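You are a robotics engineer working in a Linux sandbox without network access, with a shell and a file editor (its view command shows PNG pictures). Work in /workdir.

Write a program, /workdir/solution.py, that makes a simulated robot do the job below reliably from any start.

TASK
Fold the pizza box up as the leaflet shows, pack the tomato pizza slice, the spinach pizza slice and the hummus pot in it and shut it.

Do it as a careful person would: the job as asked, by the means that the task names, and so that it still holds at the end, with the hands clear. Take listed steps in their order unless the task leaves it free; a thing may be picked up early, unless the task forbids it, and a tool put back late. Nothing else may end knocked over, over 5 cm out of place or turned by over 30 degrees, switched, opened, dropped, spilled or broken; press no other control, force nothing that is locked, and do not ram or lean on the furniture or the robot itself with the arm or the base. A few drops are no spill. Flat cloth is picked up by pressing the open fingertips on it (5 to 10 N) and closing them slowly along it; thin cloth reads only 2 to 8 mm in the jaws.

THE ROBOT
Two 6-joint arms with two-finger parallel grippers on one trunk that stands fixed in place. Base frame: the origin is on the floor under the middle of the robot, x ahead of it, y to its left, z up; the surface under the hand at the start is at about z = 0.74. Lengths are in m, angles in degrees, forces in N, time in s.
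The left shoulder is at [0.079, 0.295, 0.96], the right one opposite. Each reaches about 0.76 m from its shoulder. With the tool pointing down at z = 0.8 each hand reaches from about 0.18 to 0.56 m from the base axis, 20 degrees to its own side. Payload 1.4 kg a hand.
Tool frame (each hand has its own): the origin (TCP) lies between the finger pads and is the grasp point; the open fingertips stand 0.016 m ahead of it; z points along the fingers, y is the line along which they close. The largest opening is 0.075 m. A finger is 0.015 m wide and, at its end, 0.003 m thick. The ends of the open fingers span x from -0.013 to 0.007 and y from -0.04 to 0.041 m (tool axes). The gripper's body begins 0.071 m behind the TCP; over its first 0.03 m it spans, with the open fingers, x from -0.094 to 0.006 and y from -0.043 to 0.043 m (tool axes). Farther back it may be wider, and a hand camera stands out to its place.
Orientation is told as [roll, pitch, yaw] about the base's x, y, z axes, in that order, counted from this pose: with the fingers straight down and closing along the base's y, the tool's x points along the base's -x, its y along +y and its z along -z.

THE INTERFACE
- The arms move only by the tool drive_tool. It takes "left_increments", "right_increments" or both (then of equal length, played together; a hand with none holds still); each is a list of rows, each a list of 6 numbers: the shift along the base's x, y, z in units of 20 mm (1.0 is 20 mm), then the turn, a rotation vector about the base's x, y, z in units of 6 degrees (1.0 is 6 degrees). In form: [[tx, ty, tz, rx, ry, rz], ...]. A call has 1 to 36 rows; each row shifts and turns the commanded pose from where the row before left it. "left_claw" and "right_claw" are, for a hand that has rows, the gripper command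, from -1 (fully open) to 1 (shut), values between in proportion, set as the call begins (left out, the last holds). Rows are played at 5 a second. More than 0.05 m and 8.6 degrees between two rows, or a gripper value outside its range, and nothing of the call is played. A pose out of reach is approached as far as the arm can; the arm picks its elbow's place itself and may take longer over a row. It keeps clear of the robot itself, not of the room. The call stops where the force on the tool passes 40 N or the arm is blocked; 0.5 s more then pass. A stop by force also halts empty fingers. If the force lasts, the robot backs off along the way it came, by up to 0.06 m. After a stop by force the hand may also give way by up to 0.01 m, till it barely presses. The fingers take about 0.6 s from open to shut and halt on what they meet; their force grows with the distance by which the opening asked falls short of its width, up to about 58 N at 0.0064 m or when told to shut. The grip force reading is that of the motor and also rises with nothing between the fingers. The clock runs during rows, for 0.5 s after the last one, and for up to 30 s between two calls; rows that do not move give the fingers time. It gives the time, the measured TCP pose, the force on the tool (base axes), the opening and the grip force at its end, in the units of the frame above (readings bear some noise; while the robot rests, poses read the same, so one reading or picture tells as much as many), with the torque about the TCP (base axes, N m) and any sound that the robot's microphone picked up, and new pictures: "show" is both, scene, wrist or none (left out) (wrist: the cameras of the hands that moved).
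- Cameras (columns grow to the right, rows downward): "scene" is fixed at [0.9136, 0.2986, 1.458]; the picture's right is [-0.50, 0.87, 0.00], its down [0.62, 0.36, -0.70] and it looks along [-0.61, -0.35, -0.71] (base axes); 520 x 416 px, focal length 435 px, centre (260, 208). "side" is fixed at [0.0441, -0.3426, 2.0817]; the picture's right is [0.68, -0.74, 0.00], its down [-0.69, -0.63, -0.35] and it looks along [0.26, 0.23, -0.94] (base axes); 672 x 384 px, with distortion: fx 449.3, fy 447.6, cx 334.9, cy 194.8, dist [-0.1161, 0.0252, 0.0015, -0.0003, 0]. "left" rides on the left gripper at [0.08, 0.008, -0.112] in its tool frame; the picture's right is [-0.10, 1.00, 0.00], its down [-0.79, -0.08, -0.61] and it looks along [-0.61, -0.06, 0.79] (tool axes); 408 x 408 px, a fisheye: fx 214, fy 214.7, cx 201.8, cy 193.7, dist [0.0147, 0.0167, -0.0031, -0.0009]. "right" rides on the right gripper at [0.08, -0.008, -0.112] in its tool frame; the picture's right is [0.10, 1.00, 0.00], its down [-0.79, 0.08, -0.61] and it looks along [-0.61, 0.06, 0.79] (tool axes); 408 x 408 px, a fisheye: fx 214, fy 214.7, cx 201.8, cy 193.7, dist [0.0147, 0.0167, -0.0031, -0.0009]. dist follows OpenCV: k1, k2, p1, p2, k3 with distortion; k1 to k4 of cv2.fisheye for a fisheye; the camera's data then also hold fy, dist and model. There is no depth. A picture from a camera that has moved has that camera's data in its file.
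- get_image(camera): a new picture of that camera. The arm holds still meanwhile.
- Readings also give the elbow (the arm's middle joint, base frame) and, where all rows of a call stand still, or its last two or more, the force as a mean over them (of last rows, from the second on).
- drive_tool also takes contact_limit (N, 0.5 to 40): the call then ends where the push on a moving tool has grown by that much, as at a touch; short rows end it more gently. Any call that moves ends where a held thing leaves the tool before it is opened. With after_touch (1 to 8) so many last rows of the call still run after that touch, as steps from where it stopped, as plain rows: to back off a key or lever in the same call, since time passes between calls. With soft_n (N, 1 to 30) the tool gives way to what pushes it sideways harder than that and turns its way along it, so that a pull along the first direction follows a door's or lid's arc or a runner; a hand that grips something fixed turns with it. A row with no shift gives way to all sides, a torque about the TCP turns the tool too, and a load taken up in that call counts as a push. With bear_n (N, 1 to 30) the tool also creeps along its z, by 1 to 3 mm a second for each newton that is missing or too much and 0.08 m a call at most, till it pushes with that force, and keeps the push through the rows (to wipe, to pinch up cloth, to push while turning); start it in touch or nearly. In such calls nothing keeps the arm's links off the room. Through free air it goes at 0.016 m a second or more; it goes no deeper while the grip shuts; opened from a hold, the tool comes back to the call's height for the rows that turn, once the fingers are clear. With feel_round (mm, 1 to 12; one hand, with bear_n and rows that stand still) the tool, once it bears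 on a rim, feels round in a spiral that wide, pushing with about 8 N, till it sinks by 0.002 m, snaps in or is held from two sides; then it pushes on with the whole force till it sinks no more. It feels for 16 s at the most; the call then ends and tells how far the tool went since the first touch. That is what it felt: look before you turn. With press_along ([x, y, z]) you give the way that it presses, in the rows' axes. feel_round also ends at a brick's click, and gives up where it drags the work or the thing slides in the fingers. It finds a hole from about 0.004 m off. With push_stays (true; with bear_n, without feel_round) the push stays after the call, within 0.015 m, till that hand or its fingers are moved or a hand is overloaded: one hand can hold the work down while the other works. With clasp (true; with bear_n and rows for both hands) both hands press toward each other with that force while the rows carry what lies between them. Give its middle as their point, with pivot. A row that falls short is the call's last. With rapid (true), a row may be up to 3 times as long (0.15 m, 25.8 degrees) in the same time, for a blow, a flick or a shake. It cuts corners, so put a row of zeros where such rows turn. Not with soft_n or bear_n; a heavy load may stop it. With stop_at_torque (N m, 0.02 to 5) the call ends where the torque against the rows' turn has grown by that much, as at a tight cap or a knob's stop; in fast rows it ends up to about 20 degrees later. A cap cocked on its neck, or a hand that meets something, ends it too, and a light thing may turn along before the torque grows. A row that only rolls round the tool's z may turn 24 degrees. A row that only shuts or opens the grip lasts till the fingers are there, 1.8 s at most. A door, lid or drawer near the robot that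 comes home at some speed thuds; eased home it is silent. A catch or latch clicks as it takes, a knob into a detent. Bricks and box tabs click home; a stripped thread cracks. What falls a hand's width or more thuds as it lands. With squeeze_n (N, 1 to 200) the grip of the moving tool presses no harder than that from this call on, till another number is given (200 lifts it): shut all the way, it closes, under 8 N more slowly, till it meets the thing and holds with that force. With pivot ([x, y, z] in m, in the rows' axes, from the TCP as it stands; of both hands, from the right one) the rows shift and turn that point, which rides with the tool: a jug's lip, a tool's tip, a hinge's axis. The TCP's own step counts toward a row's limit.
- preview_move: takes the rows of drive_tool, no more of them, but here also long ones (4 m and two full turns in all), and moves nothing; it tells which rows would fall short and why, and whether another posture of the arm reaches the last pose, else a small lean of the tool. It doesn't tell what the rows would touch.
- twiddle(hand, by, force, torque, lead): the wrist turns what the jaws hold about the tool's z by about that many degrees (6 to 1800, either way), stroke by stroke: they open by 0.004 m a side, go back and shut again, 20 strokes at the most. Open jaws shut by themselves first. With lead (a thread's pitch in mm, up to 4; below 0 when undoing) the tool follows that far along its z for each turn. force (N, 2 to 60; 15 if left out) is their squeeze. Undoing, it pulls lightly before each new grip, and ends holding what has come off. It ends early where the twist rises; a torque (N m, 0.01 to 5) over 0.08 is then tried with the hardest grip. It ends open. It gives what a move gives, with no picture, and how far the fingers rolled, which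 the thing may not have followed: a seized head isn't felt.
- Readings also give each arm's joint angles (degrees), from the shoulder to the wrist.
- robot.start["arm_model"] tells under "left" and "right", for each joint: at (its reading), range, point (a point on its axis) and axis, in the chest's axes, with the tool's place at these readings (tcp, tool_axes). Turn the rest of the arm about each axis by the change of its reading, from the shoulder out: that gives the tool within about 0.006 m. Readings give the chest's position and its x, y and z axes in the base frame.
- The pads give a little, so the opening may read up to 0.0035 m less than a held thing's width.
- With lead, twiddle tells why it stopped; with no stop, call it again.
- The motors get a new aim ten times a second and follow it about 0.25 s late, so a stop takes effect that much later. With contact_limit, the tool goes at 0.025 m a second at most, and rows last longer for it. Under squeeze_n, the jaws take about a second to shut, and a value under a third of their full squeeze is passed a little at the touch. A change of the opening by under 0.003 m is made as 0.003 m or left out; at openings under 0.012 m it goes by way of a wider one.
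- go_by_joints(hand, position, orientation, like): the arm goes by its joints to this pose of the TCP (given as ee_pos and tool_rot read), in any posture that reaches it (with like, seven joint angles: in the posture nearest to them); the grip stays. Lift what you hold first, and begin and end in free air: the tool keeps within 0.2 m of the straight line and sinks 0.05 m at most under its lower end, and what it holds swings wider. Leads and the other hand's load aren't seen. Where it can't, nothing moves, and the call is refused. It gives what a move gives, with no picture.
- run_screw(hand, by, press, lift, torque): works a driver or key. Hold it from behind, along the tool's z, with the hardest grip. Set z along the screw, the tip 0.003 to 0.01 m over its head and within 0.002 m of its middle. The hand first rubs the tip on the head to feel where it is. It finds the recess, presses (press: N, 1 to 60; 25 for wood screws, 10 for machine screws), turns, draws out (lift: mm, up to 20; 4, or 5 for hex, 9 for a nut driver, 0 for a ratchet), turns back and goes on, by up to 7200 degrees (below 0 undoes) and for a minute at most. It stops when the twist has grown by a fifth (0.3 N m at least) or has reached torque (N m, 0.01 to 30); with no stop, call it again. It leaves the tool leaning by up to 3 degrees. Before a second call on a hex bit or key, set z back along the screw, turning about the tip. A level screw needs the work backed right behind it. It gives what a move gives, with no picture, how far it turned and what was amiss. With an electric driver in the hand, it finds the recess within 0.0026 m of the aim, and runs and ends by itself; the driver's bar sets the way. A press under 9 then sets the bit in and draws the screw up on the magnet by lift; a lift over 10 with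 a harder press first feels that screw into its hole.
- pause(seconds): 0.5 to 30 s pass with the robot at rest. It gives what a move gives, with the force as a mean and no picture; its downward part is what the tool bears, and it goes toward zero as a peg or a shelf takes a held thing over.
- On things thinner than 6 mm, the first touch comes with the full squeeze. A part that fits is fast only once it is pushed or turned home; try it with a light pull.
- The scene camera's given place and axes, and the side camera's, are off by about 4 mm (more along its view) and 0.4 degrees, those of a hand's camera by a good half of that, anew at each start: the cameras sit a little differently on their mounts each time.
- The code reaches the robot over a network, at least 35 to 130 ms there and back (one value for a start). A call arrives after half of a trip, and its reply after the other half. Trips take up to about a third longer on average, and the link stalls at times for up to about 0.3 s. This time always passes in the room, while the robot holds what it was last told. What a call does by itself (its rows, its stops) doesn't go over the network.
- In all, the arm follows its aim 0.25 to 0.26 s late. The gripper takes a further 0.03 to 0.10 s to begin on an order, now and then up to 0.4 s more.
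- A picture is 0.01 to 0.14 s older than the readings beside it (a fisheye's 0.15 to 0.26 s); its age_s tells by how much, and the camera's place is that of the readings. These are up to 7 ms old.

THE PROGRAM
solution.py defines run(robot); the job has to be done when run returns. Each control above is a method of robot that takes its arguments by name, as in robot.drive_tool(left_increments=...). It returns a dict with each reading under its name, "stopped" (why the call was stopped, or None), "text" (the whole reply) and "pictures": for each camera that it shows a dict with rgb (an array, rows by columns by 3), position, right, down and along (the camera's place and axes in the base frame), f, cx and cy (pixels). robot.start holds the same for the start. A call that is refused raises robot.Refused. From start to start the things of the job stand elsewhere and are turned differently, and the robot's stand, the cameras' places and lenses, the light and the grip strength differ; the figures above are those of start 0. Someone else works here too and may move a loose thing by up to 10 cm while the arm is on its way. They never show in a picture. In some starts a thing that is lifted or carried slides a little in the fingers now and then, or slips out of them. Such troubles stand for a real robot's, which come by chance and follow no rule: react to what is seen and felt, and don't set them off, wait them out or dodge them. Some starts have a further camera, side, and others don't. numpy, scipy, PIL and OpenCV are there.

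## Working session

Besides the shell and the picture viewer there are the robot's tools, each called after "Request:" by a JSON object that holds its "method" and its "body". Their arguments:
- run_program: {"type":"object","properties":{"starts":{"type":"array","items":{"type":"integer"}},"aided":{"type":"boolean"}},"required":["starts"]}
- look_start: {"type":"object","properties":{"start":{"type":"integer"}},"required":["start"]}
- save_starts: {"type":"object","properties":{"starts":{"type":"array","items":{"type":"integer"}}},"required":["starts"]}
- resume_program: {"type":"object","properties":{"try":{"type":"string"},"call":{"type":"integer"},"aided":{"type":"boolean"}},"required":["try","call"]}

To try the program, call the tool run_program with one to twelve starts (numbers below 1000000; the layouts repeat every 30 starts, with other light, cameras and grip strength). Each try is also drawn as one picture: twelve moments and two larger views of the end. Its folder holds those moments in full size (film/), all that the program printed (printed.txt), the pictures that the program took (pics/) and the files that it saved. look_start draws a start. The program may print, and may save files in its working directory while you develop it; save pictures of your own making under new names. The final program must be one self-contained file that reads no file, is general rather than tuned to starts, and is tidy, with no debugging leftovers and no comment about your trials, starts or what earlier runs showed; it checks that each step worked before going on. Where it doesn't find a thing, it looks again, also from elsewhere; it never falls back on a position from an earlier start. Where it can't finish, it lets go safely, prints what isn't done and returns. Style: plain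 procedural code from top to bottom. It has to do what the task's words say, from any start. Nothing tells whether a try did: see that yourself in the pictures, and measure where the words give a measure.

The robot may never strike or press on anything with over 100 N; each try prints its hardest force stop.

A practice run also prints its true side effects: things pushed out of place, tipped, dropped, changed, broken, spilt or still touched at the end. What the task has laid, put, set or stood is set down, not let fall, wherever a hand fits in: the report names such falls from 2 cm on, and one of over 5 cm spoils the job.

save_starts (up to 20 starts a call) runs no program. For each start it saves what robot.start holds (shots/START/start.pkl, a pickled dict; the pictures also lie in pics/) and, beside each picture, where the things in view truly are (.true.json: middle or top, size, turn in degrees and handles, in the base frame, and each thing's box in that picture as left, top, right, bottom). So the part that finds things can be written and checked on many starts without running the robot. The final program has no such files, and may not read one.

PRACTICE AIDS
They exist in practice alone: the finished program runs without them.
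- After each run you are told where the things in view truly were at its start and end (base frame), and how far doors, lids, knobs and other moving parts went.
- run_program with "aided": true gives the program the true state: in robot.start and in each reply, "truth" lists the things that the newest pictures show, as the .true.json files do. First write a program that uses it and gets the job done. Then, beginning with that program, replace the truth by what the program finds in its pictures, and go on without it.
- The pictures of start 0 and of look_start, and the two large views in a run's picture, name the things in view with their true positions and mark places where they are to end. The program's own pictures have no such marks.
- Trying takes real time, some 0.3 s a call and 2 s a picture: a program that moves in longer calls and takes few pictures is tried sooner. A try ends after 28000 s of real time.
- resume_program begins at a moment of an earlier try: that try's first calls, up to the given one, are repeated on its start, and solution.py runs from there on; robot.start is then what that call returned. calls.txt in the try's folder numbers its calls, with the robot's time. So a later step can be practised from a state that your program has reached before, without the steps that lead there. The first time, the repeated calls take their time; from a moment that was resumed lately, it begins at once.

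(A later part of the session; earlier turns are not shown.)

```bash
cd /workdir; cat src/c_arm.py src/d_see.py
```

```text
from b_track import *


# ---------------------------------------------------------------- the arms

HANDS = ("left", "right")
JOINTS = [0, 1, 3, 4, 5, 6]
STIFFNESS = np.array([80.0, 80, 80, 10, 10, 10])       # N m per radian
FLEX = np.array([0.03, 0.035, 0.065, 0.065, 0.1, 0])   # the share of a joint's give that its reading misses
MOST_LEAD, MOST_GAP = 12.0, 0.11                       # how far a command may lead: degrees a joint, m at the tool
TIP = (0, 0, 16)                                       # mm: between the fingertips, in the tool's frame
WIDEST = 75.0                                          # mm

world = {}                                             # the robot, its last reply and all that is known of the scene


class Halted(Exception):
    """A move ended against something, or what the hand worked on was not as it should be."""


class NotDone(Exception):
    """A step could not be finished."""


def start_arms(robot):
    reply = robot.start
    world.update(robot=robot, reply=reply, heard="")
    for hand in HANDS:
        model = reply["arm_model"][hand]
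        chest = pose(reply["chest position"], np.array(reply["chest axes"]).T)
        u, _, vt = np.linalg.svd(chest[:3, :3] @ np.array(model["tool_axes"]).T)
        world[hand] = {
            "points": apply(chest, np.array(model["point"])[JOINTS]),
            "axes": np.array([unit(chest[:3, :3] @ model["axis"][k]) for k in JOINTS]),
            "at": np.array(model["at"])[JOINTS], "range": np.array(model["range"])[JOINTS],
            "tool": pose(apply(chest, model["tcp"]), u @ vt),
            "command": read_pose(reply, hand),
            "offset": np.zeros(6),                     # true joint angles less those read
            "lag": np.array([[0.33, 1.05, 0.45, 0.55, 0.75, 0.45],           # command less reading, turning up
                             [-0.37, -1.15, -0.9, -0.47, -0.8, -0.6]]),      # and turning down
            "push": np.zeros(6),                       # force and torque that the tool is asked to exert
        }


def forward(hand, joints):
    """The tool's pose at these joint angles, and its Jacobian."""
    arm = world[hand]
    T, points, axes = np.eye(4), [], []
    for point, axis, angle in zip(arm["points"], arm["axes"], joints - arm["at"]):
        points.append(apply(T, point))
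        axes.append(T[:3, :3] @ axis)
        T = T @ about(point, axis * angle)
    T = T @ arm["tool"]
    return T, np.hstack([np.cross(axes, T[:3, 3] - points), axes]).T


def pose_error(goal, T):
    return np.r_[goal[:3, 3] - T[:3, 3], cv2.Rodrigues(goal[:3, :3] @ T[:3, :3].T)[0].ravel()]


def solve(hand, goal, joints):
    """Joint angles for a tool pose, from a guess near by, and whether they meet it."""
    for _ in range(25):
        T, J = forward(hand, joints)
        error = pose_error(goal, T)
        if np.abs(error).max() < 2e-5:
            return joints, True
        step = np.degrees(np.linalg.solve(J.T @ J + 1e-6 * np.eye(6), J.T @ error))
        joints = joints + step / max(1.0, np.abs(step).max() / 25)
    return joints, False


def joint_room(hand, goal):
    """By how many degrees the joints stay within their ranges at a pose; below zero where it is out of reach."""
    arm = world[hand]
    way = goal[:3, 3] - arm["points"][0]
    heading = np.degrees(np.arctan2(way[1], way[0])) * np.sign(arm["axes"][0][2])
    joints, met = solve(hand, goal, np.array([heading, 45.0, 90, 45, 90, 0]))
    joints = (joints - arm["offset"] + 180) % 360 - 180
    return np.minimum(joints - arm["range"][:, 0], arm["range"][:, 1] - joints).min() if met else -90.0


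def read_joints(hand):
    reply = world["reply"]
    return solve(hand, read_pose(reply, hand), np.array(reply[hand + "_joint angles"])[JOINTS])[0]


def give(hand, joints, push):
    """How far each joint's command has to lead for the tool to push with this force and torque."""
    J = forward(hand, joints)[1]
    lead = J.T @ push / STIFFNESS
    return np.degrees(lead) / max(1.0, np.degrees(np.abs(lead).max()) / MOST_LEAD, np.linalg.norm(J[:3] @ lead) / MOST_GAP)


def true_joints(hand):
    joints = read_joints(hand) + world[hand]["offset"]
    return joints - FLEX * give(hand, joints, world[hand]["push"])


def true_pose(hand):
    return forward(hand, true_joints(hand))[0]


def opening(hand):
    return world["reply"][hand + "_opening"] * 1000


def wrench(T, at, force):
    """Force and torque about the TCP, for a force in the box's axes at a point of the tool (mm), and a torque if given."""
    load = (np.r_[force, 0, 0, 0][:6].reshape(2, 3) @ world["box"][:3, :3].T).ravel()
    return load + np.r_[0, 0, 0, np.cross(T[:3, :3] @ mm(*at), load[:3])]


def between(a, b, step, turn_step=4.0):
    """Poses from after a up to b, evenly spaced."""
    shift, spin = b[:3, 3] - a[:3, 3], turn_vector(b[:3, :3] @ a[:3, :3].T)
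    count = int(max(1, np.ceil(np.linalg.norm(shift) / step), np.ceil(np.linalg.norm(spin) / turn_step)))
    return [pose(a[:3, 3] + shift * k / count, turn(spin * k / count) @ a[:3, :3]) for k in range(1, count + 1)]


def command_pose(hand, joints):
    limits = world[hand]["range"]
    return forward(hand, np.clip(joints, limits[:, 0] + 1.5, limits[:, 1] - 1.5))[0]


def commands_for(hand, path, pushes):
    """Commands that make the soft, rubbing joints follow a path of true poses and exert the given pushes."""
    arm = world[hand]
    joints = [true_joints(hand)]
    for goal in path:
        joints.append(solve(hand, goal, joints[-1])[0])
    joints = np.array(joints)
    loads = [(1 + FLEX) * give(hand, q, push) for q, push in zip(joints, [arm["push"]] + pushes)]
    steps = np.diff(joints, axis=0)
    middle, half = arm["lag"].mean(0), (arm["lag"][0] - arm["lag"][1]) / 2
    aims, lead = [], np.zeros(6)
    for k in range(len(steps)):
        ahead = steps[k:k + 3].sum(0) if k + 1 < len(steps) else steps[max(0, k - 2):].sum(0)
        lead = np.where(np.abs(ahead) > 0.06, np.sign(ahead), lead * 0.7)
        if k == 0:
            aims.append(joints[0] + middle + half * lead * 0.8 + loads[0])
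        aims.append(joints[k + 1] + middle + half * lead + loads[k + 1])
    arm["push"] = pushes[-1]
    return [command_pose(hand, q - arm["offset"]) for q in aims], joints


def play(commands, jaws=None, **options):
    """Send lists of commanded poses, one for each hand that moves. Gives whether all of it was played."""
    rows = {}
    for hand, poses in commands.items():
        rows[hand] = []
        for goal in poses:
            for T in between(world[hand]["command"], goal, 0.045, 8.0):
                error = pose_error(T, world[hand]["command"])
                rows[hand].append(np.r_[error[:3] / 0.02, np.degrees(error[3:]) / 6].round(5).tolist())
                world[hand]["command"] = T
    count = max(len(r) for r in rows.values())
    for first in range(0, count, 36):
        call = dict(options)
        for hand, r in rows.items():
            call[hand + "_increments"] = (r + [[0.0] * 6] * (count - len(r)))[first:first + 36]
            if jaws and hand in jaws:
                call[hand + "_claw"] = float(np.clip(1 - 2 * jaws[hand] / WIDEST, -1, 1))
        reply = world["reply"] = world["robot"].drive_tool(**call)
        world["heard"] += " ".join(line for line in reply["text"].split("\n") if line.startswith("heard"))
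        if reply["stopped"]:
            held = {hand: world[hand]["push"] for hand in HANDS}
            for hand in HANDS:
                world[hand].update(command=read_pose(reply, hand), push=np.zeros(6))
            for hand in HANDS:
                if hand not in commands and held[hand].any():
                    lean_on(hand, held[hand])
            if "left the tool" not in reply["stopped"]:
                raise Halted(reply["stopped"])
            return False
    return True


def lean_on(hand, push):
    """Exert a force and torque from where the tool stands."""
    arm, joints = world[hand], true_joints(hand)
    arm["push"] = push
    play({hand: [command_pose(hand, joints - arm["offset"] + arm["lag"].mean(0) + (1 + FLEX) * give(hand, joints, push))]})


def follow(hand, path, push=(0, 0, 0), at=TIP, jaws=None, rest=1, fade=4, **options):
    """Take the tool along true poses, one a row, while its push (N, box axes) goes over to the given ones."""
    arm = world[hand]
    forces = np.broadcast_to(np.asarray(push, float), (len(path), np.shape(push)[-1]))
    for _ in range(4):
        shares = np.minimum(1, np.arange(1, len(path) + 1) / min(len(path), fade))
        pushes = [arm["push"] * (1 - share) + share * wrench(T, at, force) for T, force, share in zip(path, forces, shares)]
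        commands, joints = commands_for(hand, path, pushes)
        if play({hand: commands + commands[-1:] * rest}, None if jaws is None else {hand: jaws}, **options):
            return joints
        here = true_pose(hand)
        nearest = np.argmin([np.linalg.norm(pose_error(T, here) * [1, 1, 1, 0.1, 0.1, 0.1]) for T in path])
        left = np.minimum(np.arange(nearest, max(len(path), nearest + 3)), len(path) - 1)
        path, forces = [path[k] for k in left], forces[left]
    raise Halted("the move was cut short again and again")


def stay(hand, rows, push=(0, 0, 0), **options):
    follow(hand, [true_pose(hand)] * rows, push, **options)


def move(hand, *goals, step=0.02, **options):
    """Go through free air by way of these poses, easing in at the end, and learn how far the joints lag."""
    arm, path = world[hand], [true_pose(hand)]
    for goal in goals:
        path += between(path[-1], goal, step, 5.0)
    last = pose_error(path[-1], path[-2])
    ending = [pose(path[-1][:3, 3] - last[:3] * f, turn(-np.degrees(last[3:]) * f) @ path[-1][:3, :3]) for f in (0.45, 0.15, 0)]
    joints = follow(hand, path[1:-1] + ending, **options)
    if len(joints) > 4 and "push" not in options:
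        reached = read_joints(hand)
        lag, last = solve(hand, arm["command"], reached)[0] - reached, joints[-1] - joints[-4]
        for j in np.where((np.abs(last) > 0.4) & (np.abs(last) < 5))[0]:
            way = int(last[j] < 0)
            if abs(lag[j] - arm["lag"][way, j]) < 1.0:
                arm["lag"][way, j] += 0.3 * np.clip(lag[j] - arm["lag"][way, j], -0.5, 0.5)


def settle(hand, goal, within=1.2):
    """Nudge the tool till it is within so many mm of its goal; a joint that has hardly any way to go is left alone."""
    arm = world[hand]
    weight = np.array([1000, 1000, 700, 60, 60, 40.0])
    middle, half = arm["lag"].mean(0), (arm["lag"][0] - arm["lag"][1]) / 2
    for _ in range(4):
        joints = read_joints(hand)
        T, J = forward(hand, joints + arm["offset"])
        error = pose_error(goal, T) * weight
        if np.linalg.norm(error[:3]) < within and np.linalg.norm(error[3:]) < 1.5:
            break
        used = np.ones(6, bool)
        while True:
            step = np.zeros(6)
            step[used] = np.degrees(np.linalg.lstsq(J[:, used] * weight[:, None], error, rcond=0.002)[0])
            size = np.where(used, np.abs(step), np.inf)
            if size.min() > 0.2 or used.sum() == 2:
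                break
            used[size.argmin()] = False
        aims = [joints + middle + f * step + g * half * np.sign(step) for f, g in ((0, 0.6), (0.6, 0.9), (1, 0.95))]
        play({hand: [command_pose(hand, q) for q in aims]})


def steer(hand, path, pushes, at=TIP, extra=(0, 0, 0), gain=0.5, **options):
    """Follow a short stretch in touch with the work. Gives the push to add on the next one, to make up what it fell short."""
    follow(hand, path, np.asarray(pushes, float) + extra, at, **options)
    T, J = forward(hand, true_joints(hand))
    J = J[:3] + np.cross(J[3:].T, T[:3, :3] @ mm(*at)).T
    short = apply(path[-1], mm(*at)) - apply(T, mm(*at))
    more = np.clip(gain * np.linalg.solve(J @ (J / STIFFNESS).T, short) @ world["box"][:3, :3], -1.5, 1.5)
    world[hand]["push"] = world[hand]["push"] + wrench(T, at, more)
    return extra + more


# Poses over the box are given in mm in its frame.

def facing(yaw=0, lean=0, tilt=0):
    """The tool's axes: turned by yaw, its fingertips tilted away from the robot and then leant toward the front wall."""
    return turn([lean, 0, 0]) @ turn([0, -tilt, 0]) @ tool_matrix(0, 0, yaw)


def spot(point, axes, at=TIP):
    """The tool's pose that has a point of it at a place over the box."""
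    return world["box"] @ pose(mm(*point) - axes @ mm(*at), axes)


def where(hand, at=TIP):
    return apply(inverse(world["box"]) @ true_pose(hand), mm(*at)) * 1000


def raised(T, height):
    return pose(mm(0, 0, height)) @ T


def stretches(way, rows):
    """The rows of numbers that lead evenly from each line of a table to the next."""
    way = np.array(way, float)
    return [np.linspace(a, b, rows + 1)[1:] for a, b in zip(way, way[1:])]
from c_arm import *


# ---------------------------------------------------------------- looking

TABLE = 0.74
JOINT_DOUBT = np.array([0.3, 0.5, 0.5, 0.8, 0.8, 0.8])     # degrees by which a joint's offset may change between looks
CELL = 0.01
MAP_X, MAP_Y = np.arange(0.1, 0.85, CELL), np.arange(-0.8, 0.55, CELL)


def view_of(camera, picture, doubt=1.0):
    if camera in HANDS:
        T, J = forward(camera, true_joints(camera))
        J = J * np.repeat([np.pi / 180, 1], 3)[:, None] * JOINT_DOUBT * doubt
        view = make_view(picture, T @ world[camera]["mount"], T[:3, 3], J @ J.T + np.diag(np.repeat([0.001, 0.1], 3)) ** 2)
        return dict(view, camera=camera, joints=true_joints(camera))
    T = world["cameras"].get(camera, camera_pose(picture))
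    spread = [0.001, 0.06] if camera in world["cameras"] else [0.004, 0.35]
    return dict(make_view(picture, T, T[:3, 3], np.diag(np.repeat(spread, 3)) ** 2), camera=camera)


def take_view(camera, doubt=1.0):
    return view_of(camera, world["robot"].get_image(camera=camera)["pictures"][camera], doubt)


def adopt(view):
    """Keep what a fit has shown about a camera's place: for a hand, as offsets of its joints."""
    if view["camera"] in HANDS:
        arm = world[view["camera"]]
        arm["offset"] = arm["offset"] + solve(view["camera"], view["pose"] @ inverse(arm["mount"]), view["joints"])[0] - view["joints"]
    else:
        world["cameras"].setdefault(view["camera"], view["pose"])


def level(T):
    return pose([*T[:2, 3], TABLE], turn([0, 0, heading(T)]))


def heading(T):
    return np.degrees(np.arctan2(T[1, 0], T[0, 0]))


def expect(name, angle, doubt):
    """Note the angle that a crease should have now, for the next look to check."""
    world["angles"][name], world["doubts"][name], world["play"][name] = float(angle), doubt, 2.0


def fit_state(views, box, shift):
    """The box's pose and angles that fit the views best, and the share of its edges that are found with them."""
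    angles, doubts = dict(world["angles"]), world["doubts"]
    box_spread = [shift, shift, 0.0002, 0.1, 0.1, shift * 300]
    sure = EDGES[~edges_moved_by(doubts)]
    box, angles, _ = fit_box(views, box, angles, box_spread, world["play"], (14, 9, 6, 4), sure)
    for name in [name for name in HINGES if name in doubts] * min(len(doubts), 2):
        values = np.arange(-60 if "ear" in name else 0, 150, 2.0)
        scores = scan_angle(views, box, angles, name, values, EDGES[edges_moved_by([name])])
        scores = np.convolve(np.pad(scores, 1, "edge"), [0.25, 0.5, 0.25], "valid")
        angles[name] = values[np.argmax(scores - np.minimum(4, 0.5 * ((values - world["angles"][name]) / doubts[name]) ** 2))]
    box, angles, _ = fit_box(views, box, angles, box_spread, {**world["play"], **dict.fromkeys(doubts, 6.0)}, (4, 3, 2))
    found, due = edge_support(views, box, angles)
    return box, angles, found.sum() / (due.sum() + 10)


def look(*cameras, shift=0.002):
    """Take pictures and bring up to date where the box and the hands are; search if the box is not where it was."""
    views = [take_view(camera) for camera in cameras]
    given = [view["pose"] for view in views]
    box, angles, share = fit_state(views, world["box"], shift)
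    if share < 0.62:
        others = [dict(view, pose=T) for view, T in zip(views, given)]
        others += [take_view(camera) for camera in world["cameras"] if camera not in cameras]
        again = fit_state(others, search_box(others, world["box"], world["angles"], 0.14, 30), 0.01)
        if again[2] > share:
            views, (box, angles, share) = others, again
    if share > 0.45:
        world.update(box=level(box), angles=angles, doubts={})
        for view in views:
            adopt(view)
    world["share"] = share
    return views


def calibrate_mount(hand, reply):
    """Measure a hand camera's place from a picture of its open fingers, and keep the clearest result."""
    arm, picture = world[hand], reply["pictures"][hand]
    given = inverse(read_pose(reply, hand)) @ camera_pose(picture)
    mount, share = fit_mount(picture, given, 1 if hand == "right" else -1)
    if share > arm.get("mount share", -1):
        arm["mount"], arm["mount share"] = mount if share > 0.5 else given, share


def over_table(x, y, z, tilt=0, yaw=0):
    return pose([x, y, z], turn([0, 0, yaw]) @ facing(tilt=tilt))


def find_blank():
    """Find the flat blank with all cameras, and with it where each camera truly is. Gives the views."""
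    for x, y in ((0.29, 0.0), (0.25, 0.12), (0.33, -0.06)):
        move("right", over_table(x, -0.24 - y / 2, 0.97, 10), jaws=WIDEST, step=0.035)
        move("left", over_table(x, 0.13 + y, 0.97, 10), jaws=WIDEST, step=0.035)
        world["cameras"] = {}
        fixed = [take_view(camera) for camera in world["robot"].start["pictures"] if camera not in HANDS]
        box = search_box(fixed, pose([0.44, -0.12, TABLE]), world["angles"], 0.28, 180)
        views = list(fixed)
        for hand in HANDS:
            reply = dict(world["reply"], **world["robot"].get_image(camera=hand))
            calibrate_mount(hand, reply)
            view = view_of(hand, reply["pictures"][hand], 3.0)
            view["pose"] = box @ inverse(search_box([view], box, world["angles"], 0.06, 8)) @ view["pose"]
            fit_box([view], box, world["angles"], [1e-4] * 3 + [0.01] * 3, world["play"], (14, 9, 6, 4))
            views.append(view)
        box, _, share = fit_state(views, box, 0.02)
        if share > 0.6:
            world["box"] = level(box)
            for view in views:
                adopt(view)
            return views
    raise NotDone("the box's blank was not found")


def table_end(views, axis, places, across):
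    """Where along x or y, among these places, the pale table begins."""
    points = np.full((len(places), len(across), 3), TABLE)
    points[..., axis], points[..., 1 - axis] = places[:, None], across
    step, score = np.eye(3)[axis] * 0.008, 0
    for view in views:
        pale = 1 - ramp(view["brown"], 0.15, 0.3)
        score = score + (seen_at(view, pale * view["free"], points + step) * seen_at(view, 1 - pale, points - step)).mean(1)
    score = np.convolve(score, [1, 2, 3, 2, 1], "same") / 9
    return places[score.argmax()] if score.max() > 0.25 else places[0]


def food_corners(name, T, margin=0.0):
    size = FOOD_SIZE[name]
    rim = RING * (size[0] / 2 + margin) if name == POT else np.sign(RING[3::6]) * (size / 2 + margin)
    return apply(T, np.vstack([rim, rim - [0, 0, size[2]]]))


def map_table(views):
    """Heights of the other things on the table: what no hand camera has seen the table, the blank or the food through."""
    world["near edge"] = table_end(views, 0, np.arange(0.08, 0.45, 0.002), np.arange(-0.45, 0.3, 0.01))
    world["wall"] = table_end(views, 1, np.arange(-0.8, -0.3, 0.002), world["near edge"] + np.arange(0.02, 0.35, 0.01))
    levels = np.arange(0.005, 0.1, 0.015)
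    cells = np.stack(np.meshgrid(MAP_X, MAP_Y, TABLE + levels, indexing="ij"), -1)
    taken = np.ones(cells.shape[:3], bool)
    shapes = [apply(world["box"], np.c_[outline, np.zeros(len(outline))]) for _, _, _, outline in PANELS.values()]
    shapes += [food_corners(name, T, 0.006) for name, T in world["food"].items()]
    for view in views:
        if view["camera"] in HANDS:
            known = np.zeros(view["brown"].shape, np.uint8)
            for shape in shapes:
                rim = np.linspace(shape, np.roll(shape, 1, 0), 6).reshape(-1, 3)
                pixels = project(view["picture"], apply(inverse(view["pose"]), rim))
                cv2.fillConvexPoly(known, cv2.convexHull(pixels.round().astype(np.int32)), 1)
            clear = view["free"] * np.maximum(cv2.dilate(known, np.ones((5, 5), np.uint8)), view["brown"] < 0.27)
            taken &= seen_at(view, clear.astype(np.float32), cells) < 0.5
    heights = (taken * (levels + 0.008)).max(2)
    heights[MAP_X < world["near edge"] + 0.015] = 0
    heights[:, MAP_Y < world["wall"] + 0.02] = 0
    world["heights"] = heights.astype(np.float32)


def find_food(name, views, near=None):
    """Search the table, or the neighbourhood of a place, for a piece of food. Gives whether it showed clearly."""
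    height = TABLE + FOOD_SIZE[name][2]
    T, score = search_food(views, name, pose([0.5, 0.12, height]) if near is None else level(near) @ pose([0, 0, height - TABLE]),
                           0.34 if near is None else 0.13, 180)
    if score > 0.55:
        world["food"][name] = T
    return score > 0.55


def survey():
    """Find the blank, the food, the table's ends and what else stands on it."""
    world.update(angles=dict.fromkeys(HINGES, 0.0), play=dict.fromkeys(HINGES, 0.2), doubts={}, food={}, box=np.eye(4))
    for hand in HANDS:
        calibrate_mount(hand, world["robot"].start)
    views = find_blank()
    for x, y, tilt, yaw in ((0.36, 0.33, 20, -10), (0.47, 0.12, 28, -10)):
        move("left", over_table(x, y, 0.98, tilt, yaw), step=0.035)
        views += look("left")[:1]
    for name in FOOD_SIZE:
        find_food(name, [view for view in views if view["camera"] != "right"])
    map_table(views)
    return views
```

```bash
cd /workdir; cat old/src1/d_fold.py
```

```text
from dev import *

CREASE = 0.0042 / 0.157        # N m for each degree of spring and metre of crease
LENGTH = {"far side": 157, "near side": 157, "far wing": 140, "near wing": 140, "flap": 164}

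def crease_frame(name, along):
    parent, point, axis, _ = PANELS[name]
    out = np.cross([0, 0, 1.0], axis)
    T = pose(point + np.abs(axis) * along / 1000, np.stack([out, -axis, [0, 0, 1]], 1))
    return world["box"] @ panel_poses(world["angles"])[parent] @ T

def wrench(T, at_, force):
    return np.r_[force, np.cross(T[:3, :3] @ at_, force)]

def stiffness(hand, at_):
    T, J = forward(hand, read_joints(hand))
    Jp = J[:3] + np.cross(J[3:].T, T[:3, :3] @ at_).T
    return np.linalg.inv(Jp @ (Jp / STIFFNESS).T)

def first_lift(hand, name, along, yaw, top, L=49, inset=2, squeeze=17, press=24, step=6, slack=11):
    R0 = tool_matrix(0, 0, yaw); wide = (L * cosd(world['angles'][name]) + inset + slack) / 1000
    def frame():
        C = crease_frame(name, along)
        R = world["box"][:3, :3] @ R0
        return C, R, -np.sign(R[:, 1] @ C[:3, 0])
    def G(z, w=wide):
        C, R, inner = frame()
        return tip_pose(apply(C, mm(-inset, 0, z + 1.3)), turn(2.3 * C[:3, 1]) @ R, inner, w)
    move(hand, G(70), G(25), opening=wide, squeeze_n=200); look(hand)
    move(hand, G(8), step=0.01); settle(hand, G(8)); move(hand, G(0), step=0.003, push=[0, 0, 0])
    follow(hand, [G(0)] * 3, push=[0, 0, -12])
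    follow(hand, [G(0, wide - slack / 1000 * f) for f in (0, .25, .5, .75, 1, 1, 1)], push=[0, 0, -12], opening=0, squeeze_n=9)
    T = true_pose(hand)
    follow(hand, [T] * 4, push=[0, 0, -press]); follow(hand, [T] * 2, push=[0, 0, -press], opening=0, squeeze_n=squeeze); peek(hand, "gripped")
    C, R, inner = frame(); T0 = true_pose(hand)
    pivot = apply(T0, [0, inner * world["reply"][hand + "_opening"] / 2, TIP])
    for a in range(step, top + 1, step):
        w = world["reply"][hand + "_opening"]
        ok = follow(hand, [tip_pose(pivot, turn(-C[:3, 1] * (a - f * step)) @ T0[:3, :3], inner, w) for f in (.67, .33, 0)],
                    push=[0, 0, -press + max(0, a - 18) * 0.3], push_at=(0, inner * w / 2, TIP))
        if not ok or world["reply"][hand + "_opening"] < 0.02: break
    peek(hand, f"rolled {a}")
    T = true_pose(hand); w = world["reply"][hand + "_opening"]
    follow(hand, [T] * 3 + [pose([0, 0, z]) @ T for z in (.002, .004, .006)], push=[0, 0, 0], opening=min(w + 0.008, WIDEST), squeeze_n=200)
    play({hand: [world[hand]["command"]] * 2}, {hand: WIDEST})
    move(hand, T @ pose([0, 0, -0.045]), G(70)); look(hand)

def hold(hand, u, v, R=None, press=25):
    s = 1 if hand == "right" else -1
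    if R is None: R = RM(0, [35 * s, 0, 0])
    G = lambda z: tp((u, v, z + 2.6 + 2), R)
    move(hand, G(90), opening=0, squeeze_n=200); look(hand)
    move(hand, G(10)); settle(hand, G(10), within=0.002); move(hand, G(0), step=0.004, push=[0, 0, 0])
    follow(hand, [G(0)] * 4, push=[0, 0, -press / 2]); counter(hand, [0, 0, -press]); look(hand, tag="held")

def counter(hand, force):
    arm = world[hand]; T = true_pose(hand); force = world["box"][:3, :3] @ force
    push = wrench(T, [0, 0, TIP], force); joints = true_joints(hand)
    arm["push"] = push
    play({hand: [forward(hand, joints - arm["offset"] + arm["lag"].mean(0) + (1 + FLEX) * give(hand, joints, push))[0]]})

def unhold(hand, up=90):
    T = true_pose(hand)
    follow(hand, [T] * 4 + [pose([0, 0, z]) @ T for z in (.003, .008)], push=[0, 0, 0])
    move(hand, pose([0, 0, up / 1000]) @ T)

def moment(a, s, length):
    return CREASE * length / 1000 * max(0, min(a - s, a - 0.66 * (a - 20)))

def bear(hand, poses, forces, at_, rows=4, gain=0.4, tag="", **options):
    extra = np.zeros(3)
    for k in range(0, len(poses), rows):
        if not follow(hand, poses[k:k + rows], push=[f + extra for f in forces[k:k + rows]], push_at=at_, **options): raise SystemExit
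        T = true_pose(hand); e = apply(poses[k:k + rows][-1], at_) - apply(T, at_)
        d = np.clip(stiffness(hand, at_) @ e * gain, -1, 1); extra += d; world[hand]["push"] += wrench(T, at_, d)
        B = world["box"][:3, :3].T
        peek(hand, f"{tag} at {where(hand, at_ * 1000)} err {(B @ e * 1000).round(1)} F {(B @ world[hand]['push'][:3]).round(1)}")

def sweep(hand, name, along, R0, L, top, extra_moment=lambda a: 0, yields=0.88):
    def frame():
        C = crease_frame(name, along); R = turn(4 * C[:3, 1]) @ world["box"][:3, :3] @ R0
        return C, R, np.sign(R[:, 1] @ C[:3, 0])
    C, R, outer = frame()
    at_ = mm(7 if abs(R0[2, 0]) > 0.1 else 0, outer * 37.5, 16); bias = 0
    def G(r, z): return pose(apply(C, mm(r + bias, 0, z)) - R @ at_, R)
    def here(): return apply(inverse(C) @ true_pose(hand), at_)[[0, 2]] * 1000 - [bias, 0]
    def go(spots, forces, **options):
        if not follow(hand, [G(*p) for p in spots], push=[C[:3, :3] @ [f[0], 0, f[1]] for f in forces], push_at=at_, **options): raise SystemExit
    def way(a): return np.array([cosd(a), sind(a)])
    s = world["angles"][name]; edge = L * way(s) + 1.3 * way(s - 90)
    z0 = max(0.0, edge[1] - 14); lap = edge[1] - z0
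    move(hand, G(edge[0] + 9, 70), opening=WIDEST, squeeze_n=200); look(hand); C, R, outer = frame()
    move(hand, G(edge[0] + 9, z0 + 1), step=0.01); settle(hand, G(edge[0] + 9, z0), within=0.002)
    grip = min(3.8, 1.5 + 2.5 * cosd(s))
    go([(r, z0) for r in np.linspace(edge[0] + 9, edge[0], 4)] + [(edge[0], z0)] * 4, [(0, 0)] * 3 + [(-grip * f, 0) for f in (.3, .6, 1, 1, 1)], ramp=1)
    if s < 35: bias = float(np.clip(here()[0] - edge[0], -6, 3))
    peek(hand, f"{name} touched, bias {bias:.1f} at {here().round(1)} lap {lap:.1f}")
    def state():
        r, z = here()
        if r > 1.3: return np.degrees(np.arctan2(z + lap, r) + 1.3 / L), min(L - lap, max(z, L - lap - 6)) if r < 8 else L - lap
        return np.degrees(np.arctan2(z, r) + 1.3 / np.hypot(r, z)), np.hypot(r, z)
    def spot(a, c): return L * way(a) + 1.3 * way(a - 90) - [0, lap] if a < 90 else c * way(a) + 1.3 * way(a - 90)
    def force(a, c, extra):
        M = yields * LENGTH[name] * np.clip((a - s + 4) / (21 + 0.56 * s), 0, 1) + extra_moment(a) * 1000
        if a < 90:
            F = max(M / L / max(sind(a), 0.85), grip * (a < 60)) + extra * sind(a)
            return np.array([-F, np.clip((M / L + extra - F * sind(a)) / max(cosd(a), 0.5), -0.3 * F, 0.3 * F)])
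        return (M / c + extra) * way(a + 90) - way(a) * np.clip(1 + (c - L + 10) * 0.4, 0.5, 3)
    extra = 0
    for _ in range(40):
        a, c = state()
        if a > top - 2 or extra > 2.9: break
        step = min(11, max(4, (top - a) * 0.6))
        rows = [a + step * f for f in (.33, .67, 1)]
        go([spot(x, c) for x in rows], [force(x, c, extra) for x in rows], ramp=2)
        gone = state()[0] - a
        extra = np.clip(extra * 0.95 + (step * 0.8 - gone) * 0.06, -2, 3)
        if _ % 3 == 2: peek(hand, f"{state()[0]:.0f} at {here().round(1)} x {extra:.1f} F {np.linalg.norm(world[hand]['push'][:3]):.1f}")
    a, c = state(); back = np.linspace(a, max(0.64 * (a - 17) - 2, 60), 7)[1:]
    go([spot(x, c) for x in back], [force(x, c, 0) * k for x, k in zip(back, np.linspace(.6, 0, 6))], ramp=1)
    r, z = spot(back[-1], c); bias = 0
    move(hand, G(r + 12, z + 6), G(r + 14, 90), step=0.01); look(hand, tag="swept")

def ear(hand, side, end, top=159, squeeze=16, start=0, z=31):
    su, sv = (1 if side == "far" else -1), (1 if end == "front" else -1)
    name = f"{side} {end} ear"; d = 44 if su > 0 else 33
    def G(a, z, out=0):
        way = 90 * sv + su * sv * a
        return tp((su * (91.5 + out) + d * cosd(way), sv * 78.3 + d * sind(way), z), RM(way - 180 * (su > 0)))
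    lean = 36 * cosd(world["angles"][side + " side"]) + d * sind(start - world["angles"].get(name, 0))
    move(hand, G(start, 100, lean), opening=0.05, squeeze_n=200); move(hand, G(start, 68, lean)); look(hand)
    move(hand, G(start, z + 1, lean), step=0.01); settle(hand, G(start, z, lean), within=0.002); peek(hand, f"  down {where(hand)}")
    follow(hand, [G(start, z, lean * f) for f in (1, 1, 1, .7, .4, 0, 0)], opening=0, squeeze_n=squeeze); peek(hand, f"  pinched {where(hand)}")
    for a0, a1 in ((start, 55), (55, 110), (110, top)):
        follow(hand, [G(a, z) for a in np.linspace(a0, a1, 8)[1:]]); peek(hand, f"  twist {a1} {where(hand)}")
    follow(hand, [G(a, z) for a in np.linspace(top, 92, 10)[1:]]); peek(hand, f"  back {where(hand)}")
    follow(hand, [G(92, z)] * 3, opening=0.02, squeeze_n=200)
    move(hand, G(92, 100)); look(hand, tag="ear")

def sounds(): return [l for l in world['reply']['text'].split('\n') if 'ound' in l or 'click' in l] or ''

def front(hand="left", u=-5, tilt=0, upto=99):
    B = world["box"][:3, :3]
    def G(v, z, lean, w): return tp((u, v, z), RM(0, [0, -tilt, 0], [-lean, 0, 0]), (0, -w / 2, 16))
    move(hand, G(196, 70, 30, 0), opening=0, squeeze_n=200); move(hand, G(196, 30, 30, 0)); look(hand)
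    move(hand, G(196, 5, 30, 0), step=0.008); settle(hand, G(196, 3, 30, 0), within=0.002); peek(hand, f"down {where(hand)}")
    way = np.array([(196, 3, 30, 0, 0, 0), (183, 3, 30, 0, -1, 0), (179, 15, 30, 0, -1.5, 0), (174, 29, 30, 0, -2, 0), (168, 39.5, 30, 0, -2.3, 0), (152, 58.5, 30, 0, -2.5, 0), (130, 75, 30, 0, -2.3, -.4),
                    (105, 84, 30, 20, -2.1, -1), (77, 84, 32, 40, -2.1, -2), (59, 76, 34, 58, -2, -3.5), (49, 65, 35, 58, -1.8, -5), (44, 53, 35, 56, -1.5, -7), (43, 45, 28, 48, -2, -8),
                    (43, 37, 16, 45, -3, -8), (45, 31, 4, 42, -3, -7)])
    extra = np.zeros(3)
    for a, b in zip(way, way[1:upto]):
        for again in range(3):
            rows = [a + (b - a) * f for f in ((1, 1, 1) if again else (.25, .5, .75, 1))]
            poses = [G(*r[:4]) for r in rows]; at_ = mm(0, -b[3] / 2, 16)
            follow(hand, poses, push=[B @ [0, *r[4:]] + extra for r in rows], push_at=at_, opening=b[3] / 1000)
            T = true_pose(hand); e = apply(poses[-1], at_) - apply(T, at_)
            d = np.clip(stiffness(hand, at_) @ e * 0.5, -1.5, 1.5); extra += d; world[hand]["push"] += wrench(T, at_, d)
            peek(hand, f"aim {b[:2]} at {where(hand, at_ * 1000)} F {(B.T @ world[hand]['push'][:3]).round(1)} {sounds()}")
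            if e[2] > -0.005 or b[0] > 70 and b[1] > 20: break
    if upto < 99: return
    save('rolled')
    close_wall(hand, u)

def close_wall(hand, u):
    def G(v, z): return tp((u, v, z), RM(0))
    def st(tag): peek(hand, f"{tag} {where(hand)} {sounds()}")
    follow(hand, [G(66, 30)] * 3, push=world["box"][:3, :3] @ [0, -1, -3]); st("upright")
    play({hand: [world[hand]["command"]] * 8}, {hand: 0}, squeeze_n=14); st("closed")
    T = true_pose(hand); z = where(hand)[2]
    follow(hand, [G(77, z)] * 4); st("centred"); save('closed')
    for f in (8, 14, 20, 24, 27):
        follow(hand, [G(77, where(hand)[2])] * 4, push=[0, 0, -f]); st(f"press {f}")
        if where(hand)[2] < 8: break
    T = true_pose(hand)
    follow(hand, [T] * 4); follow(hand, [T] * 4, opening=0.035, squeeze_n=200); st("opened")
    move(hand, pose([0, 0, 0.08]) @ T); look(hand)

def rehold(hand, press=22):
    if abs(world[hand]["push"][2]) < 5:
        T = true_pose(hand); follow(hand, [T] * 4, push=[0, 0, -press])

def ways(hand, way, u=-5, tilt=0, tol=5):
    B = world["box"][:3, :3]; way = np.array(way, float)
    def G(v, z, lean, w): return tp((u, v, z), RM(0, [0, -tilt, 0], [-lean, 0, 0]), (0, -w / 2, 16))
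    extra = np.zeros(3)
    for a, b in zip(way, way[1:]):
        for again in range(3):
            rows = [a + (b - a) * f for f in ((1, 1, 1) if again else (.25, .5, .75, 1))]
            poses = [G(*r[:4]) for r in rows]; at_ = mm(0, -b[3] / 2, 16)
            ok = follow(hand, poses, push=[B @ [0, *r[4:]] + extra for r in rows], push_at=at_, opening=b[3] / 1000)
            T = true_pose(hand); e = apply(poses[-1], at_) - apply(T, at_)
            d = np.clip(stiffness(hand, at_) @ e * 0.5, -1.5, 1.5); extra += d
            peek(hand, f"aim {b[:2]} at {where(hand, at_ * 1000)} F {(B.T @ world[hand]['push'][:3]).round(1)} {sounds()}")
            if ok: world[hand]["push"] += wrench(T, at_, d)
            else: rehold("right")
            if e[2] > -tol / 1000: break
        if e[2] < -0.012: print('stuck'); return
def FG(v, z, lean, w, u=-5): return tp((u, v, z), RM(0, [-lean, 0, 0]), (0, -w / 2, 16))

def arc(f): return np.array([81.5 + 49.1 * cosd(f), 1.3 + 49.1 * sind(f)])
def prebend(hand="left", u=-5, to=98, deep=0):
    a = world["angles"]; f0 = a["front"]; al0 = f0 + a["top"] + a["inner"]; B = world["box"][:3, :3]
    def G(f, al, back=0): return tp((u, *(arc(f) + back * np.array([cosd(al), sind(al)]))), RM(0, [al - 90, 0, 0]))
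    def st(tag): peek(hand, f"{tag} {where(hand)} {sounds()}")
    move(hand, G(f0, al0, 75), opening=0.036, squeeze_n=200); look(hand)
    move(hand, G(f0, al0, -deep), step=0.01); settle(hand, G(f0, al0, -deep)); st(f"in {arc(f0).round(1)}")
    follow(hand, [G(f0, al0, -deep)] * 5, opening=0); st("clamped")
    fs, als = np.linspace(f0, 3, 13)[1:], np.linspace(al0, to + 3, 13)[1:]
    bear(hand, [G(f, al, -deep) for f, al in zip(fs, als)], [B @ [0, sind(f), -cosd(f)] * min(6, 2 + (f0 - f) * 0.2) for f in fs], mm(0, 0, 16), tag="bend")
    fs, als = np.linspace(3, 40, 9)[1:], np.linspace(to + 3, 95, 9)[1:]
    bear(hand, [G(f, al, -deep) for f, al in zip(fs, als)], [B @ [0, sind(f), -cosd(f)] * (4 - f * 0.14) for f in fs], mm(0, 0, 16), tag="back")
    follow(hand, [G(40, 95)] * 3, opening=0.036); st("open")
    move(hand, G(40, 95, 75)); look(hand, tag="prebent")

def on_inner(f, t, i, c, off=1.3):
    al = f + t + i
    return arc(f) + 6.8 * np.array([cosd(f + t), sind(f + t)]) + c * np.array([cosd(al), sind(al)]) + off * np.array([sind(al), -cosd(al)])
def roll(hand="left", u=-5):
    f0 = world["angles"]["front"]; B = world["box"][:3, :3]
    def G(v, z, lean, w): return tp((u, v, z), RM(0, [-lean, 0, 0]), (0, w / 2, 16))
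    def st(tag): peek(hand, f"{tag} {where(hand, (0, world['reply'][hand + '_opening'] * 500, 16))} {sounds()}")
    def tip(f): return np.array([81.5, 1.3]) + 41 * np.array([cosd(f), sind(f)]) + (1.3 + 8 * sind(max(0, 50 - f))) * np.array([sind(f), -cosd(f)])
    def go(rows, forces):
        for again in range(3):
            ok = follow(hand, [G(*r) for r in rows], push=[B @ [0, *f] for f in forces], push_at=mm(0, rows[-1][3] / 2, 16), opening=rows[-1][3] / 1000)
            if ok: break
            rehold("right"); rows, forces = rows[-1:] * 3, forces[-1:] * 3
        st(f"aim {np.round(rows[-1])}")
    s = tip(f0) + [10, -2]
    move(hand, G(s[0] + 45, s[1] + 60, 40, 75), opening=0.075, squeeze_n=200); move(hand, G(*s, 40, 75), step=0.01); st("beside")
    for fs in np.linspace(f0, 91, 16).reshape(4, 4):
        go([(*tip(f), 40, 75) for f in fs], [np.array([-sind(f), cosd(f)]) * np.interp(f, [f0, 80, 91], [1, 4, 5]) for f in fs])
    way = np.array([(82.8, 42, 40, 75, -5, 0), (82.8, 42, 40, 50, -5, -.5), (82.8, 41, 20, 44, -5, -3), (82.8, 40, 2, 41, -4.5, -5), (82.8, 30, 0, 36, -3, -9), (82.8, 22, 0, 29, -2, -9), (82.8, 17, 0, 22, -1, -9)])
    for a, b in zip(way, way[1:]):
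        rows = [a + (b - a) * f for f in (.2, .4, .6, .8, 1)]
        go([r[:4] for r in rows], [r[4:] for r in rows])
    save('straddled')
    T = tp((u, 78, where(hand)[2]), RM(0))
    follow(hand, [T] * 8, opening=0, squeeze_n=14, push=[0, 0, -3]); st("closed")
    follow(hand, [tp((u, 78, where(hand)[2]), RM(0))] * 5, opening=0, squeeze_n=25, push=[0, 0, -10]); st("pressed")
    T = true_pose(hand)
    follow(hand, [T] * 4); follow(hand, [T] * 4, opening=0.035, squeeze_n=200); st("opened")
    move(hand, pose([0, 0, 0.08]) @ T); look(hand, tag="rolled")

def drag(hand, shift, spin=0):
    G = lambda z: tp((0, 78, z), RM(0))
    move(hand, G(90), opening=0.04, squeeze_n=200); look(hand)
    move(hand, G(30), step=0.01); settle(hand, G(30), within=0.002)
    follow(hand, [G(30)] * 5, opening=0, squeeze_n=40); peek(hand, f"pinched {where(hand)}")
    T = true_pose(hand); M = pose(world["box"][:3, :3] @ mm(*shift, 0)) @ about(world["box"][:3, 3], [0, 0, spin])
    move(hand, M @ T, step=0.008); settle(hand, M @ T, within=0.002); world["box"] = M @ world["box"]; peek(hand, f"dragged {where(hand)}")
    follow(hand, [M @ T] * 3, opening=0.04, squeeze_n=200); move(hand, G(100)); look(hand, tag="dragged")

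def RT(v, z, lean, w=0, tilt=0, u=0): return tp((u, v, z), RM(0, [0, -tilt, 0], [lean, 0, 0]), (0, w / 2 + 2, 16))
def raise_lid(hand="right"):
    def G(t, r): return RT(-81.5 - r * cosd(t), 1.3 + r * sind(t), np.interp(t, [20, 55], [28, 45]), tilt=np.interp(r, [100, 200], [0, 8]))
    move(hand, G(16, 262), opening=0, squeeze_n=200); move(hand, G(11, 250)); look(hand)
    move(hand, G(0.9, 234), step=0.01); settle(hand, G(0.7, 234), within=0.002)
    follow(hand, [G(0.7, r) for r in np.linspace(234, 211, 6)[1:]], push=world['box'][:3, :3] @ [0, 1.5, 0]); peek(hand, f"under {where(hand)}")
    way = np.array([(0.7, 211, .5), (15, 208, 1), (30, 201, 1), (45, 185, 1), (58, 150, 1.2), (70, 110, 1.6), (82, 75, 2.4), (94, 62, 3.2), (99, 62, 4)])
    for a, b in zip(way, way[1:]):
        rows = [a + (b - a) * f for f in np.linspace(0, 1, 7)[1:]]
        follow(hand, [G(*r[:2]) for r in rows], push=[world["box"][:3, :3] @ [0, sind(r[0]), cosd(r[0])] * r[2] for r in rows]); peek(hand, f"{b[:2]} {where(hand)}")
    follow(hand, [G(t, r) for t, r in np.linspace((92, 62), (48, 80), 10)], ramp=8); peek(hand, f"back {where(hand)}")
    move(hand, G(42, 130)); look(hand, tag="raised")

def both(paths, pushes, **options):
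    commands = {}
    for hand, path in paths.items():
        wrenches = [wrench(T, [0, 0, TIP], world["box"][:3, :3] @ f) for T, f in zip(path, pushes[hand])]
        commands[hand] = command_rows(hand, path, wrenches)[0]; commands[hand] += commands[hand][-1:]; world[hand]["push"] = wrenches[-1]
    return play(commands, **options)

def shut_lid():
    B = world["box"][:3, :3]
    def LT(v, z, lean): return tp((0, v, z), RM(0, [-lean, 0, 0]), (0, -2, 16))
    move("left", LT(110, 110, 33), opening=0, squeeze_n=200); move("left", LT(85, 75, 33)); look("left")
    move("left", LT(77.5, 61, 33), step=0.008); settle("left", LT(77.5, 60, 33)); move("left", LT(77.5, 53, 33), step=0.003, push=[0, 0, 0])
    follow("left", [LT(77.5, 54, 33)] * 4, push=B @ [0, -2, -12]); peek("left", f"holding {where('left')}")
    way = np.array([(-165, 105, 48, 0, 0), (-135, 102, 48, .5, .2), (-105, 112, 48, 1.3, .3), (-72, 117, 47, 2, 0), (-48, 109, 44, 2, -1), (-28, 91, 38, 1.4, -2), (-19.5, 75.5, 33, 1, -2.3)])
    move("right", RT(-190, 100, 48, 75), opening=WIDEST); move("right", RT(*way[0, :3], 75)); look("right")
    for k, (a, b) in enumerate(zip(way, way[1:])):
        if k == 5: follow("left", [true_pose("left")] * 3); move("left", LT(90, 62, 33), LT(135, 80, 25), step=0.01)
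        rows = [a + (b - a) * f for f in np.linspace(0, 1, 6)[1:]]
        follow("right", [RT(*r[:3], 75) for r in rows], push=[B @ [0, *r[3:]] for r in rows], push_at=mm(0, 37.5, 16)); peek("right", f"{b[:2]} {where('right', (0, 39.5, 16))} {where('right', (0, -37.5, 16))}")
    look("left", tag="lowered"); save("lowered")

def raise_back(hand="right", top=104, pull=3.5):
    B = world["box"][:3, :3]; at_ = mm(0, 0, 30)
    def G(t, back=0): return tp((0, -81.5 - 202.7 * cosd(t), 1.3 + 202.7 * sind(t)), RM(0, [20 - 0.52 * t, 0, 0]), (0, 0, 30 + back))
    move(hand, G(0, 70), opening=0.06, squeeze_n=200); look(hand)
    move(hand, G(0, 1), step=0.01); settle(hand, G(0), within=0.002); peek(hand, f"around {where(hand)}")
    follow(hand, [G(0)] * 6, opening=0, squeeze_n=30); peek(hand, f"pinched {where(hand)}")
    def F(t): return B @ (np.array([0, -cosd(t), sind(t)]) * pull + np.array([0, sind(t), cosd(t)]) * min(0.9, t / 40))
    for ts in np.linspace(2, top, 40).reshape(8, 5):
        follow(hand, [G(t) for t in ts], push=[F(t) for t in ts], push_at=at_); peek(hand, f"{ts[-1]:.0f} {where(hand, (0, 0, 30))}")
    ts = np.linspace(top, 55, 14)[1:]
    follow(hand, [G(t) for t in ts], ramp=12); peek(hand, f"back {where(hand, (0, 0, 30))}")
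    follow(hand, [G(55)] * 3, opening=0.06, squeeze_n=200)
    move(hand, G(55, 70)); look(hand, tag="raised")

def on_lid(b, lam, r, off=1.3):
    t = b + lam
    return np.array([-81.5 - 49.3 * cosd(b) - r * cosd(t) - off * sind(t), 1.3 + 49.3 * sind(b) + r * sind(t) - off * cosd(t)])
def steps(hand, way, G, at_, n=5, tag=""):
    way = np.array(way, float); B = world["box"][:3, :3]
    for a, b in zip(way, way[1:]):
        rows = [a + (b - a) * f for f in np.linspace(0, 1, n + 1)[1:]]
        follow(hand, [G(*r[:-2]) for r in rows], push=[B @ [0, *r[-2:]] for r in rows], push_at=at_); peek(hand, f"{tag}{b.round()} {where(hand, at_ * 1000)}")
def raise_lid(hand="right"):
    def G(v, z, lean): return RT(v, z, lean, tilt=np.interp(v, [-280, -150], [8, 0]))
    move(hand, G(-333, 73, 28), opening=0, squeeze_n=200); move(hand, G(-327, 49, 28)); look(hand)
    move(hand, G(-315, 5, 28), step=0.01); settle(hand, G(-315, 4, 28), within=0.002)
    way = [(-315, 4, 28, 0, 0), (-293, 4, 28, 1.5, 0), (-283, 55, 28, .3, 1), (-255, 100, 33, .5, .9), (-205, 120, 42, .8, .6), (-170, 105, 44, 1, .3), (-148, 55, 44, 1, .3), (-138, 28, 44, 1, .3)]
    way += [(*on_lid(b, l, 17), 44 - b * 0.15, f * sind(b + l * 0.6), f * cosd(b + l * 0.6)) for b, l, f in ((25, 48, 2), (45, 38, 2.5), (65, 36, 3), (80, 36, 3.5), (93, 36, 4.2))]
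    steps(hand, way, G, mm(0, 2, 16))
    follow(hand, [G(*way[-1][:3])] * 10, push=world["box"][:3, :3] @ [0, *way[-1][3:]]); peek(hand, "dwelt")
    steps(hand, [way[-1], (*on_lid(70, 32, 17), 30, 1.5, 0), (*on_lid(40, 32, 17), 36, 0, 0), (-175, 50, 36, 0, 0), (-215, 150, 25, 0, 0)], G, mm(0, 2, 16))
    look(hand, tag="raised")

def raise_back(hand="right", top=97, pull=4):
    B = world["box"][:3, :3]; at_ = mm(0, 0, 30)
    def G(t, lean, back=0): return tp((-20, -81.5 - 202.7 * cosd(t), 1.3 + 202.7 * sind(t)), RM(0, [0, -30, 0], [lean, 0, 0]), (0, 0, 30 + back))
    def F(t, pull, lift): return B @ (np.array([0, -cosd(t), sind(t)]) * pull + np.array([0, sind(t), cosd(t)]) * lift)
    move(hand, G(0, 15, 80), opening=0.066, squeeze_n=200); look(hand)
    move(hand, G(0, 15, 2), step=0.01); settle(hand, G(0, 15, 1), within=0.002); peek(hand, f"around {where(hand)}")
    follow(hand, [G(0, 15)] * 6, opening=0, squeeze_n=30); peek(hand, f"pinched {where(hand)}")
    way = np.array([(0, 15, pull, 0), (20, 8, pull, .6), (45, -2, pull, .9), (70, -12, pull, 1), (top, -22, pull, 1.2), (top, -22, pull, 1.2), (70, -28, 2, 0), (48, -52, 2, -1), (48, -25, 1, -.5), (48, -5, 0, 0)])
    for a, b in zip(way, way[1:]):
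        rows = [a + (b - a) * f for f in np.linspace(0, 1, 10)[1:]]
        follow(hand, [G(*r[:2]) for r in rows], push=[F(r[0], *r[2:]) for r in rows], push_at=at_); peek(hand, f"{b} {where(hand, (0, 0, 30))}")
    follow(hand, [G(48, -5)] * 3, opening=0.06, squeeze_n=200)
    move(hand, G(48, -5, 55)); look(hand, tag="raised")

def LT(v, z, lean): return tp((0, v, z), RM(0, [0, -8, 0], [-lean, 0, 0]), (0, -2, 16))
def FT(v, z, lean, w): return tp((0, v, z), RM(0, [lean, 0, 0]), (0, w / 2 + 2, 16))
def lower_lid():
    B = world["box"][:3, :3]
    move("left", LT(125, 110, 33), opening=0, squeeze_n=200); move("left", LT(110, 55, 33)); look("left")
    move("left", LT(92, 38, 33), LT(83.5, 38, 33), step=0.006); counter("left", [0, -0.5, 0]); peek("left", f"holding {where('left')}")
    move("right", FT(-272, 205, 15, 0), opening=0, squeeze_n=200); look("right"); move("right", FT(-265, 130, 20, 0), FT(-246, 87, 26, 0))
    way = [(-246, 87, 26, 0, 0, 0), (-214, 131, 33, 0, .3, .3), (-166, 164, 38, 0, .4, .2), (-122, 181, 40, 0, .5, .1), (*on_lid(70, 7, 70), 42, 0, .8, -.5), (*on_lid(72, 7, 70), 45, 75, 1, 0)]
    way += [(*on_lid(90, l, 70), lean, 75, 2.3 * cosd(l + 10), -2.3 * sind(l + 10)) for l, lean in ((14, 46), (30, 46), (45, 44), (56, 42))]
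    way = np.array(way)
    for a, b in zip(way, way[1:]):
        rows = [a + (b - a) * f for f in np.linspace(0, 1, 7)[1:]]
        follow("left", [LT(83.5, 38, 33)], push=B @ [0, -0.3 - 0.5 * b[4], 0], rest=0)
        follow("right", [FT(*r[:4]) for r in rows], push=[B @ [0, *r[4:]] for r in rows], push_at=mm(0, b[3] / 2, 16), opening=b[3] / 1000)
        peek("right", f"{b.round()} {where('right', (0, b[3] / 2 + 2, 16))} {where('right', (0, -b[3] / 2, 16))}")
    save("lowered")

def tuck():
    B = world["box"][:3, :3]
    def RG(beta, r=78): return FT(*on_lid(90, 90 - beta, r), beta + 10, 75)
    def st(tag): peek("left", f"{tag} L {where('left', (0, -2, 16))} {(B.T @ world['left']['push'][:3]).round(1)} R {where('right', (0, 39.5, 16))} {where('right', (0, -37.5, 16))}")
    follow("right", [RG(34, r) for r in (72, 74, 76, 78)], push=B @ [0, 1.5, -1.8], push_at=mm(0, 37.5, 16)); st("rear")
    follow("right", [RG(34)] * 2, push=B @ [0, 1, -1.8], push_at=mm(0, 37.5, 16))
    follow("left", [true_pose("left")] * 3); move("left", LT(100, 40, 33), LT(125, 70, 20), step=0.01); st("left off")
    follow("right", [RG(b) for b in np.linspace(34, 19, 7)[1:]], push=B @ [0, 0.6, -2], push_at=mm(0, 37.5, 16)); st("19")
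    look("left"); save("ready")
def tuck2():
    B = world["box"][:3, :3]
    def RG(beta, r=78): return FT(*on_lid(90, 90 - beta, r), beta + 10, 75)
    def st(tag): peek("left", f"{tag} L {where('left', (0, -2, 16))} {(B.T @ world['left']['push'][:3]).round(1)} R {where('right', (0, 39.5, 16))} {where('right', (0, -37.5, 16))}")
    way = np.array([(125, 70, 19, 0, 0), (103, 68, 19, 0, 0), (92, 68, 19, 1.5, 0), (82, 70, 19, 3, .3), (74, 72, 19, 4.5, .6), (68, 73, 19, 5.5, .7), (68, 73, 19, 5.5, .7), (69, 64, 15.5, 5.5, .7), (70, 57, 12.5, 5.5, .7), (70, 57, 9, 4, 1.5), (85, 62, 8, 0, 2)])
    extra = 0
    for a, b in zip(way, way[1:]):
        rows = [a + (b - a) * f for f in (.25, .5, .75, 1)]
        both({"left": [LT(r[0], r[1], 20) for r in rows], "right": [RG(r[2]) for r in rows]},
             {"left": [np.array([0, -r[3] - extra * (r[3] > 0), 0]) for r in rows], "right": [np.array([0, r[3] + extra * (r[3] > 0) + 0.3, -2 - r[4]]) for r in rows]})
        e = where("left", (0, -2, 16))[1] - b[0] - (where("right", (0, 39.5, 16))[1] - on_lid(90, 90 - b[2], 78)[0])
        if b[3] > 0: extra = float(np.clip(extra + e * 0.1, -2, 3))
        st(f"{b} e {e:.1f}")
    save("tucked")
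    move("left", LT(110, 110, 20))
    for beta, f in ((5, 5), (2, 7), (0, 8)):
        follow("right", [RG(beta)] * 4, push=B @ [0, 0.5, -f], push_at=mm(0, 37.5, 16)); st(f"press {f}")
    follow("right", [RG(0)] * 3); move("right", pose(B @ [0, -0.008, 0.004]) @ RG(0), pose([0, 0, 0.09]) @ RG(0), step=0.01); st("off")
    world["robot"].pause(seconds=10); st("later")
```

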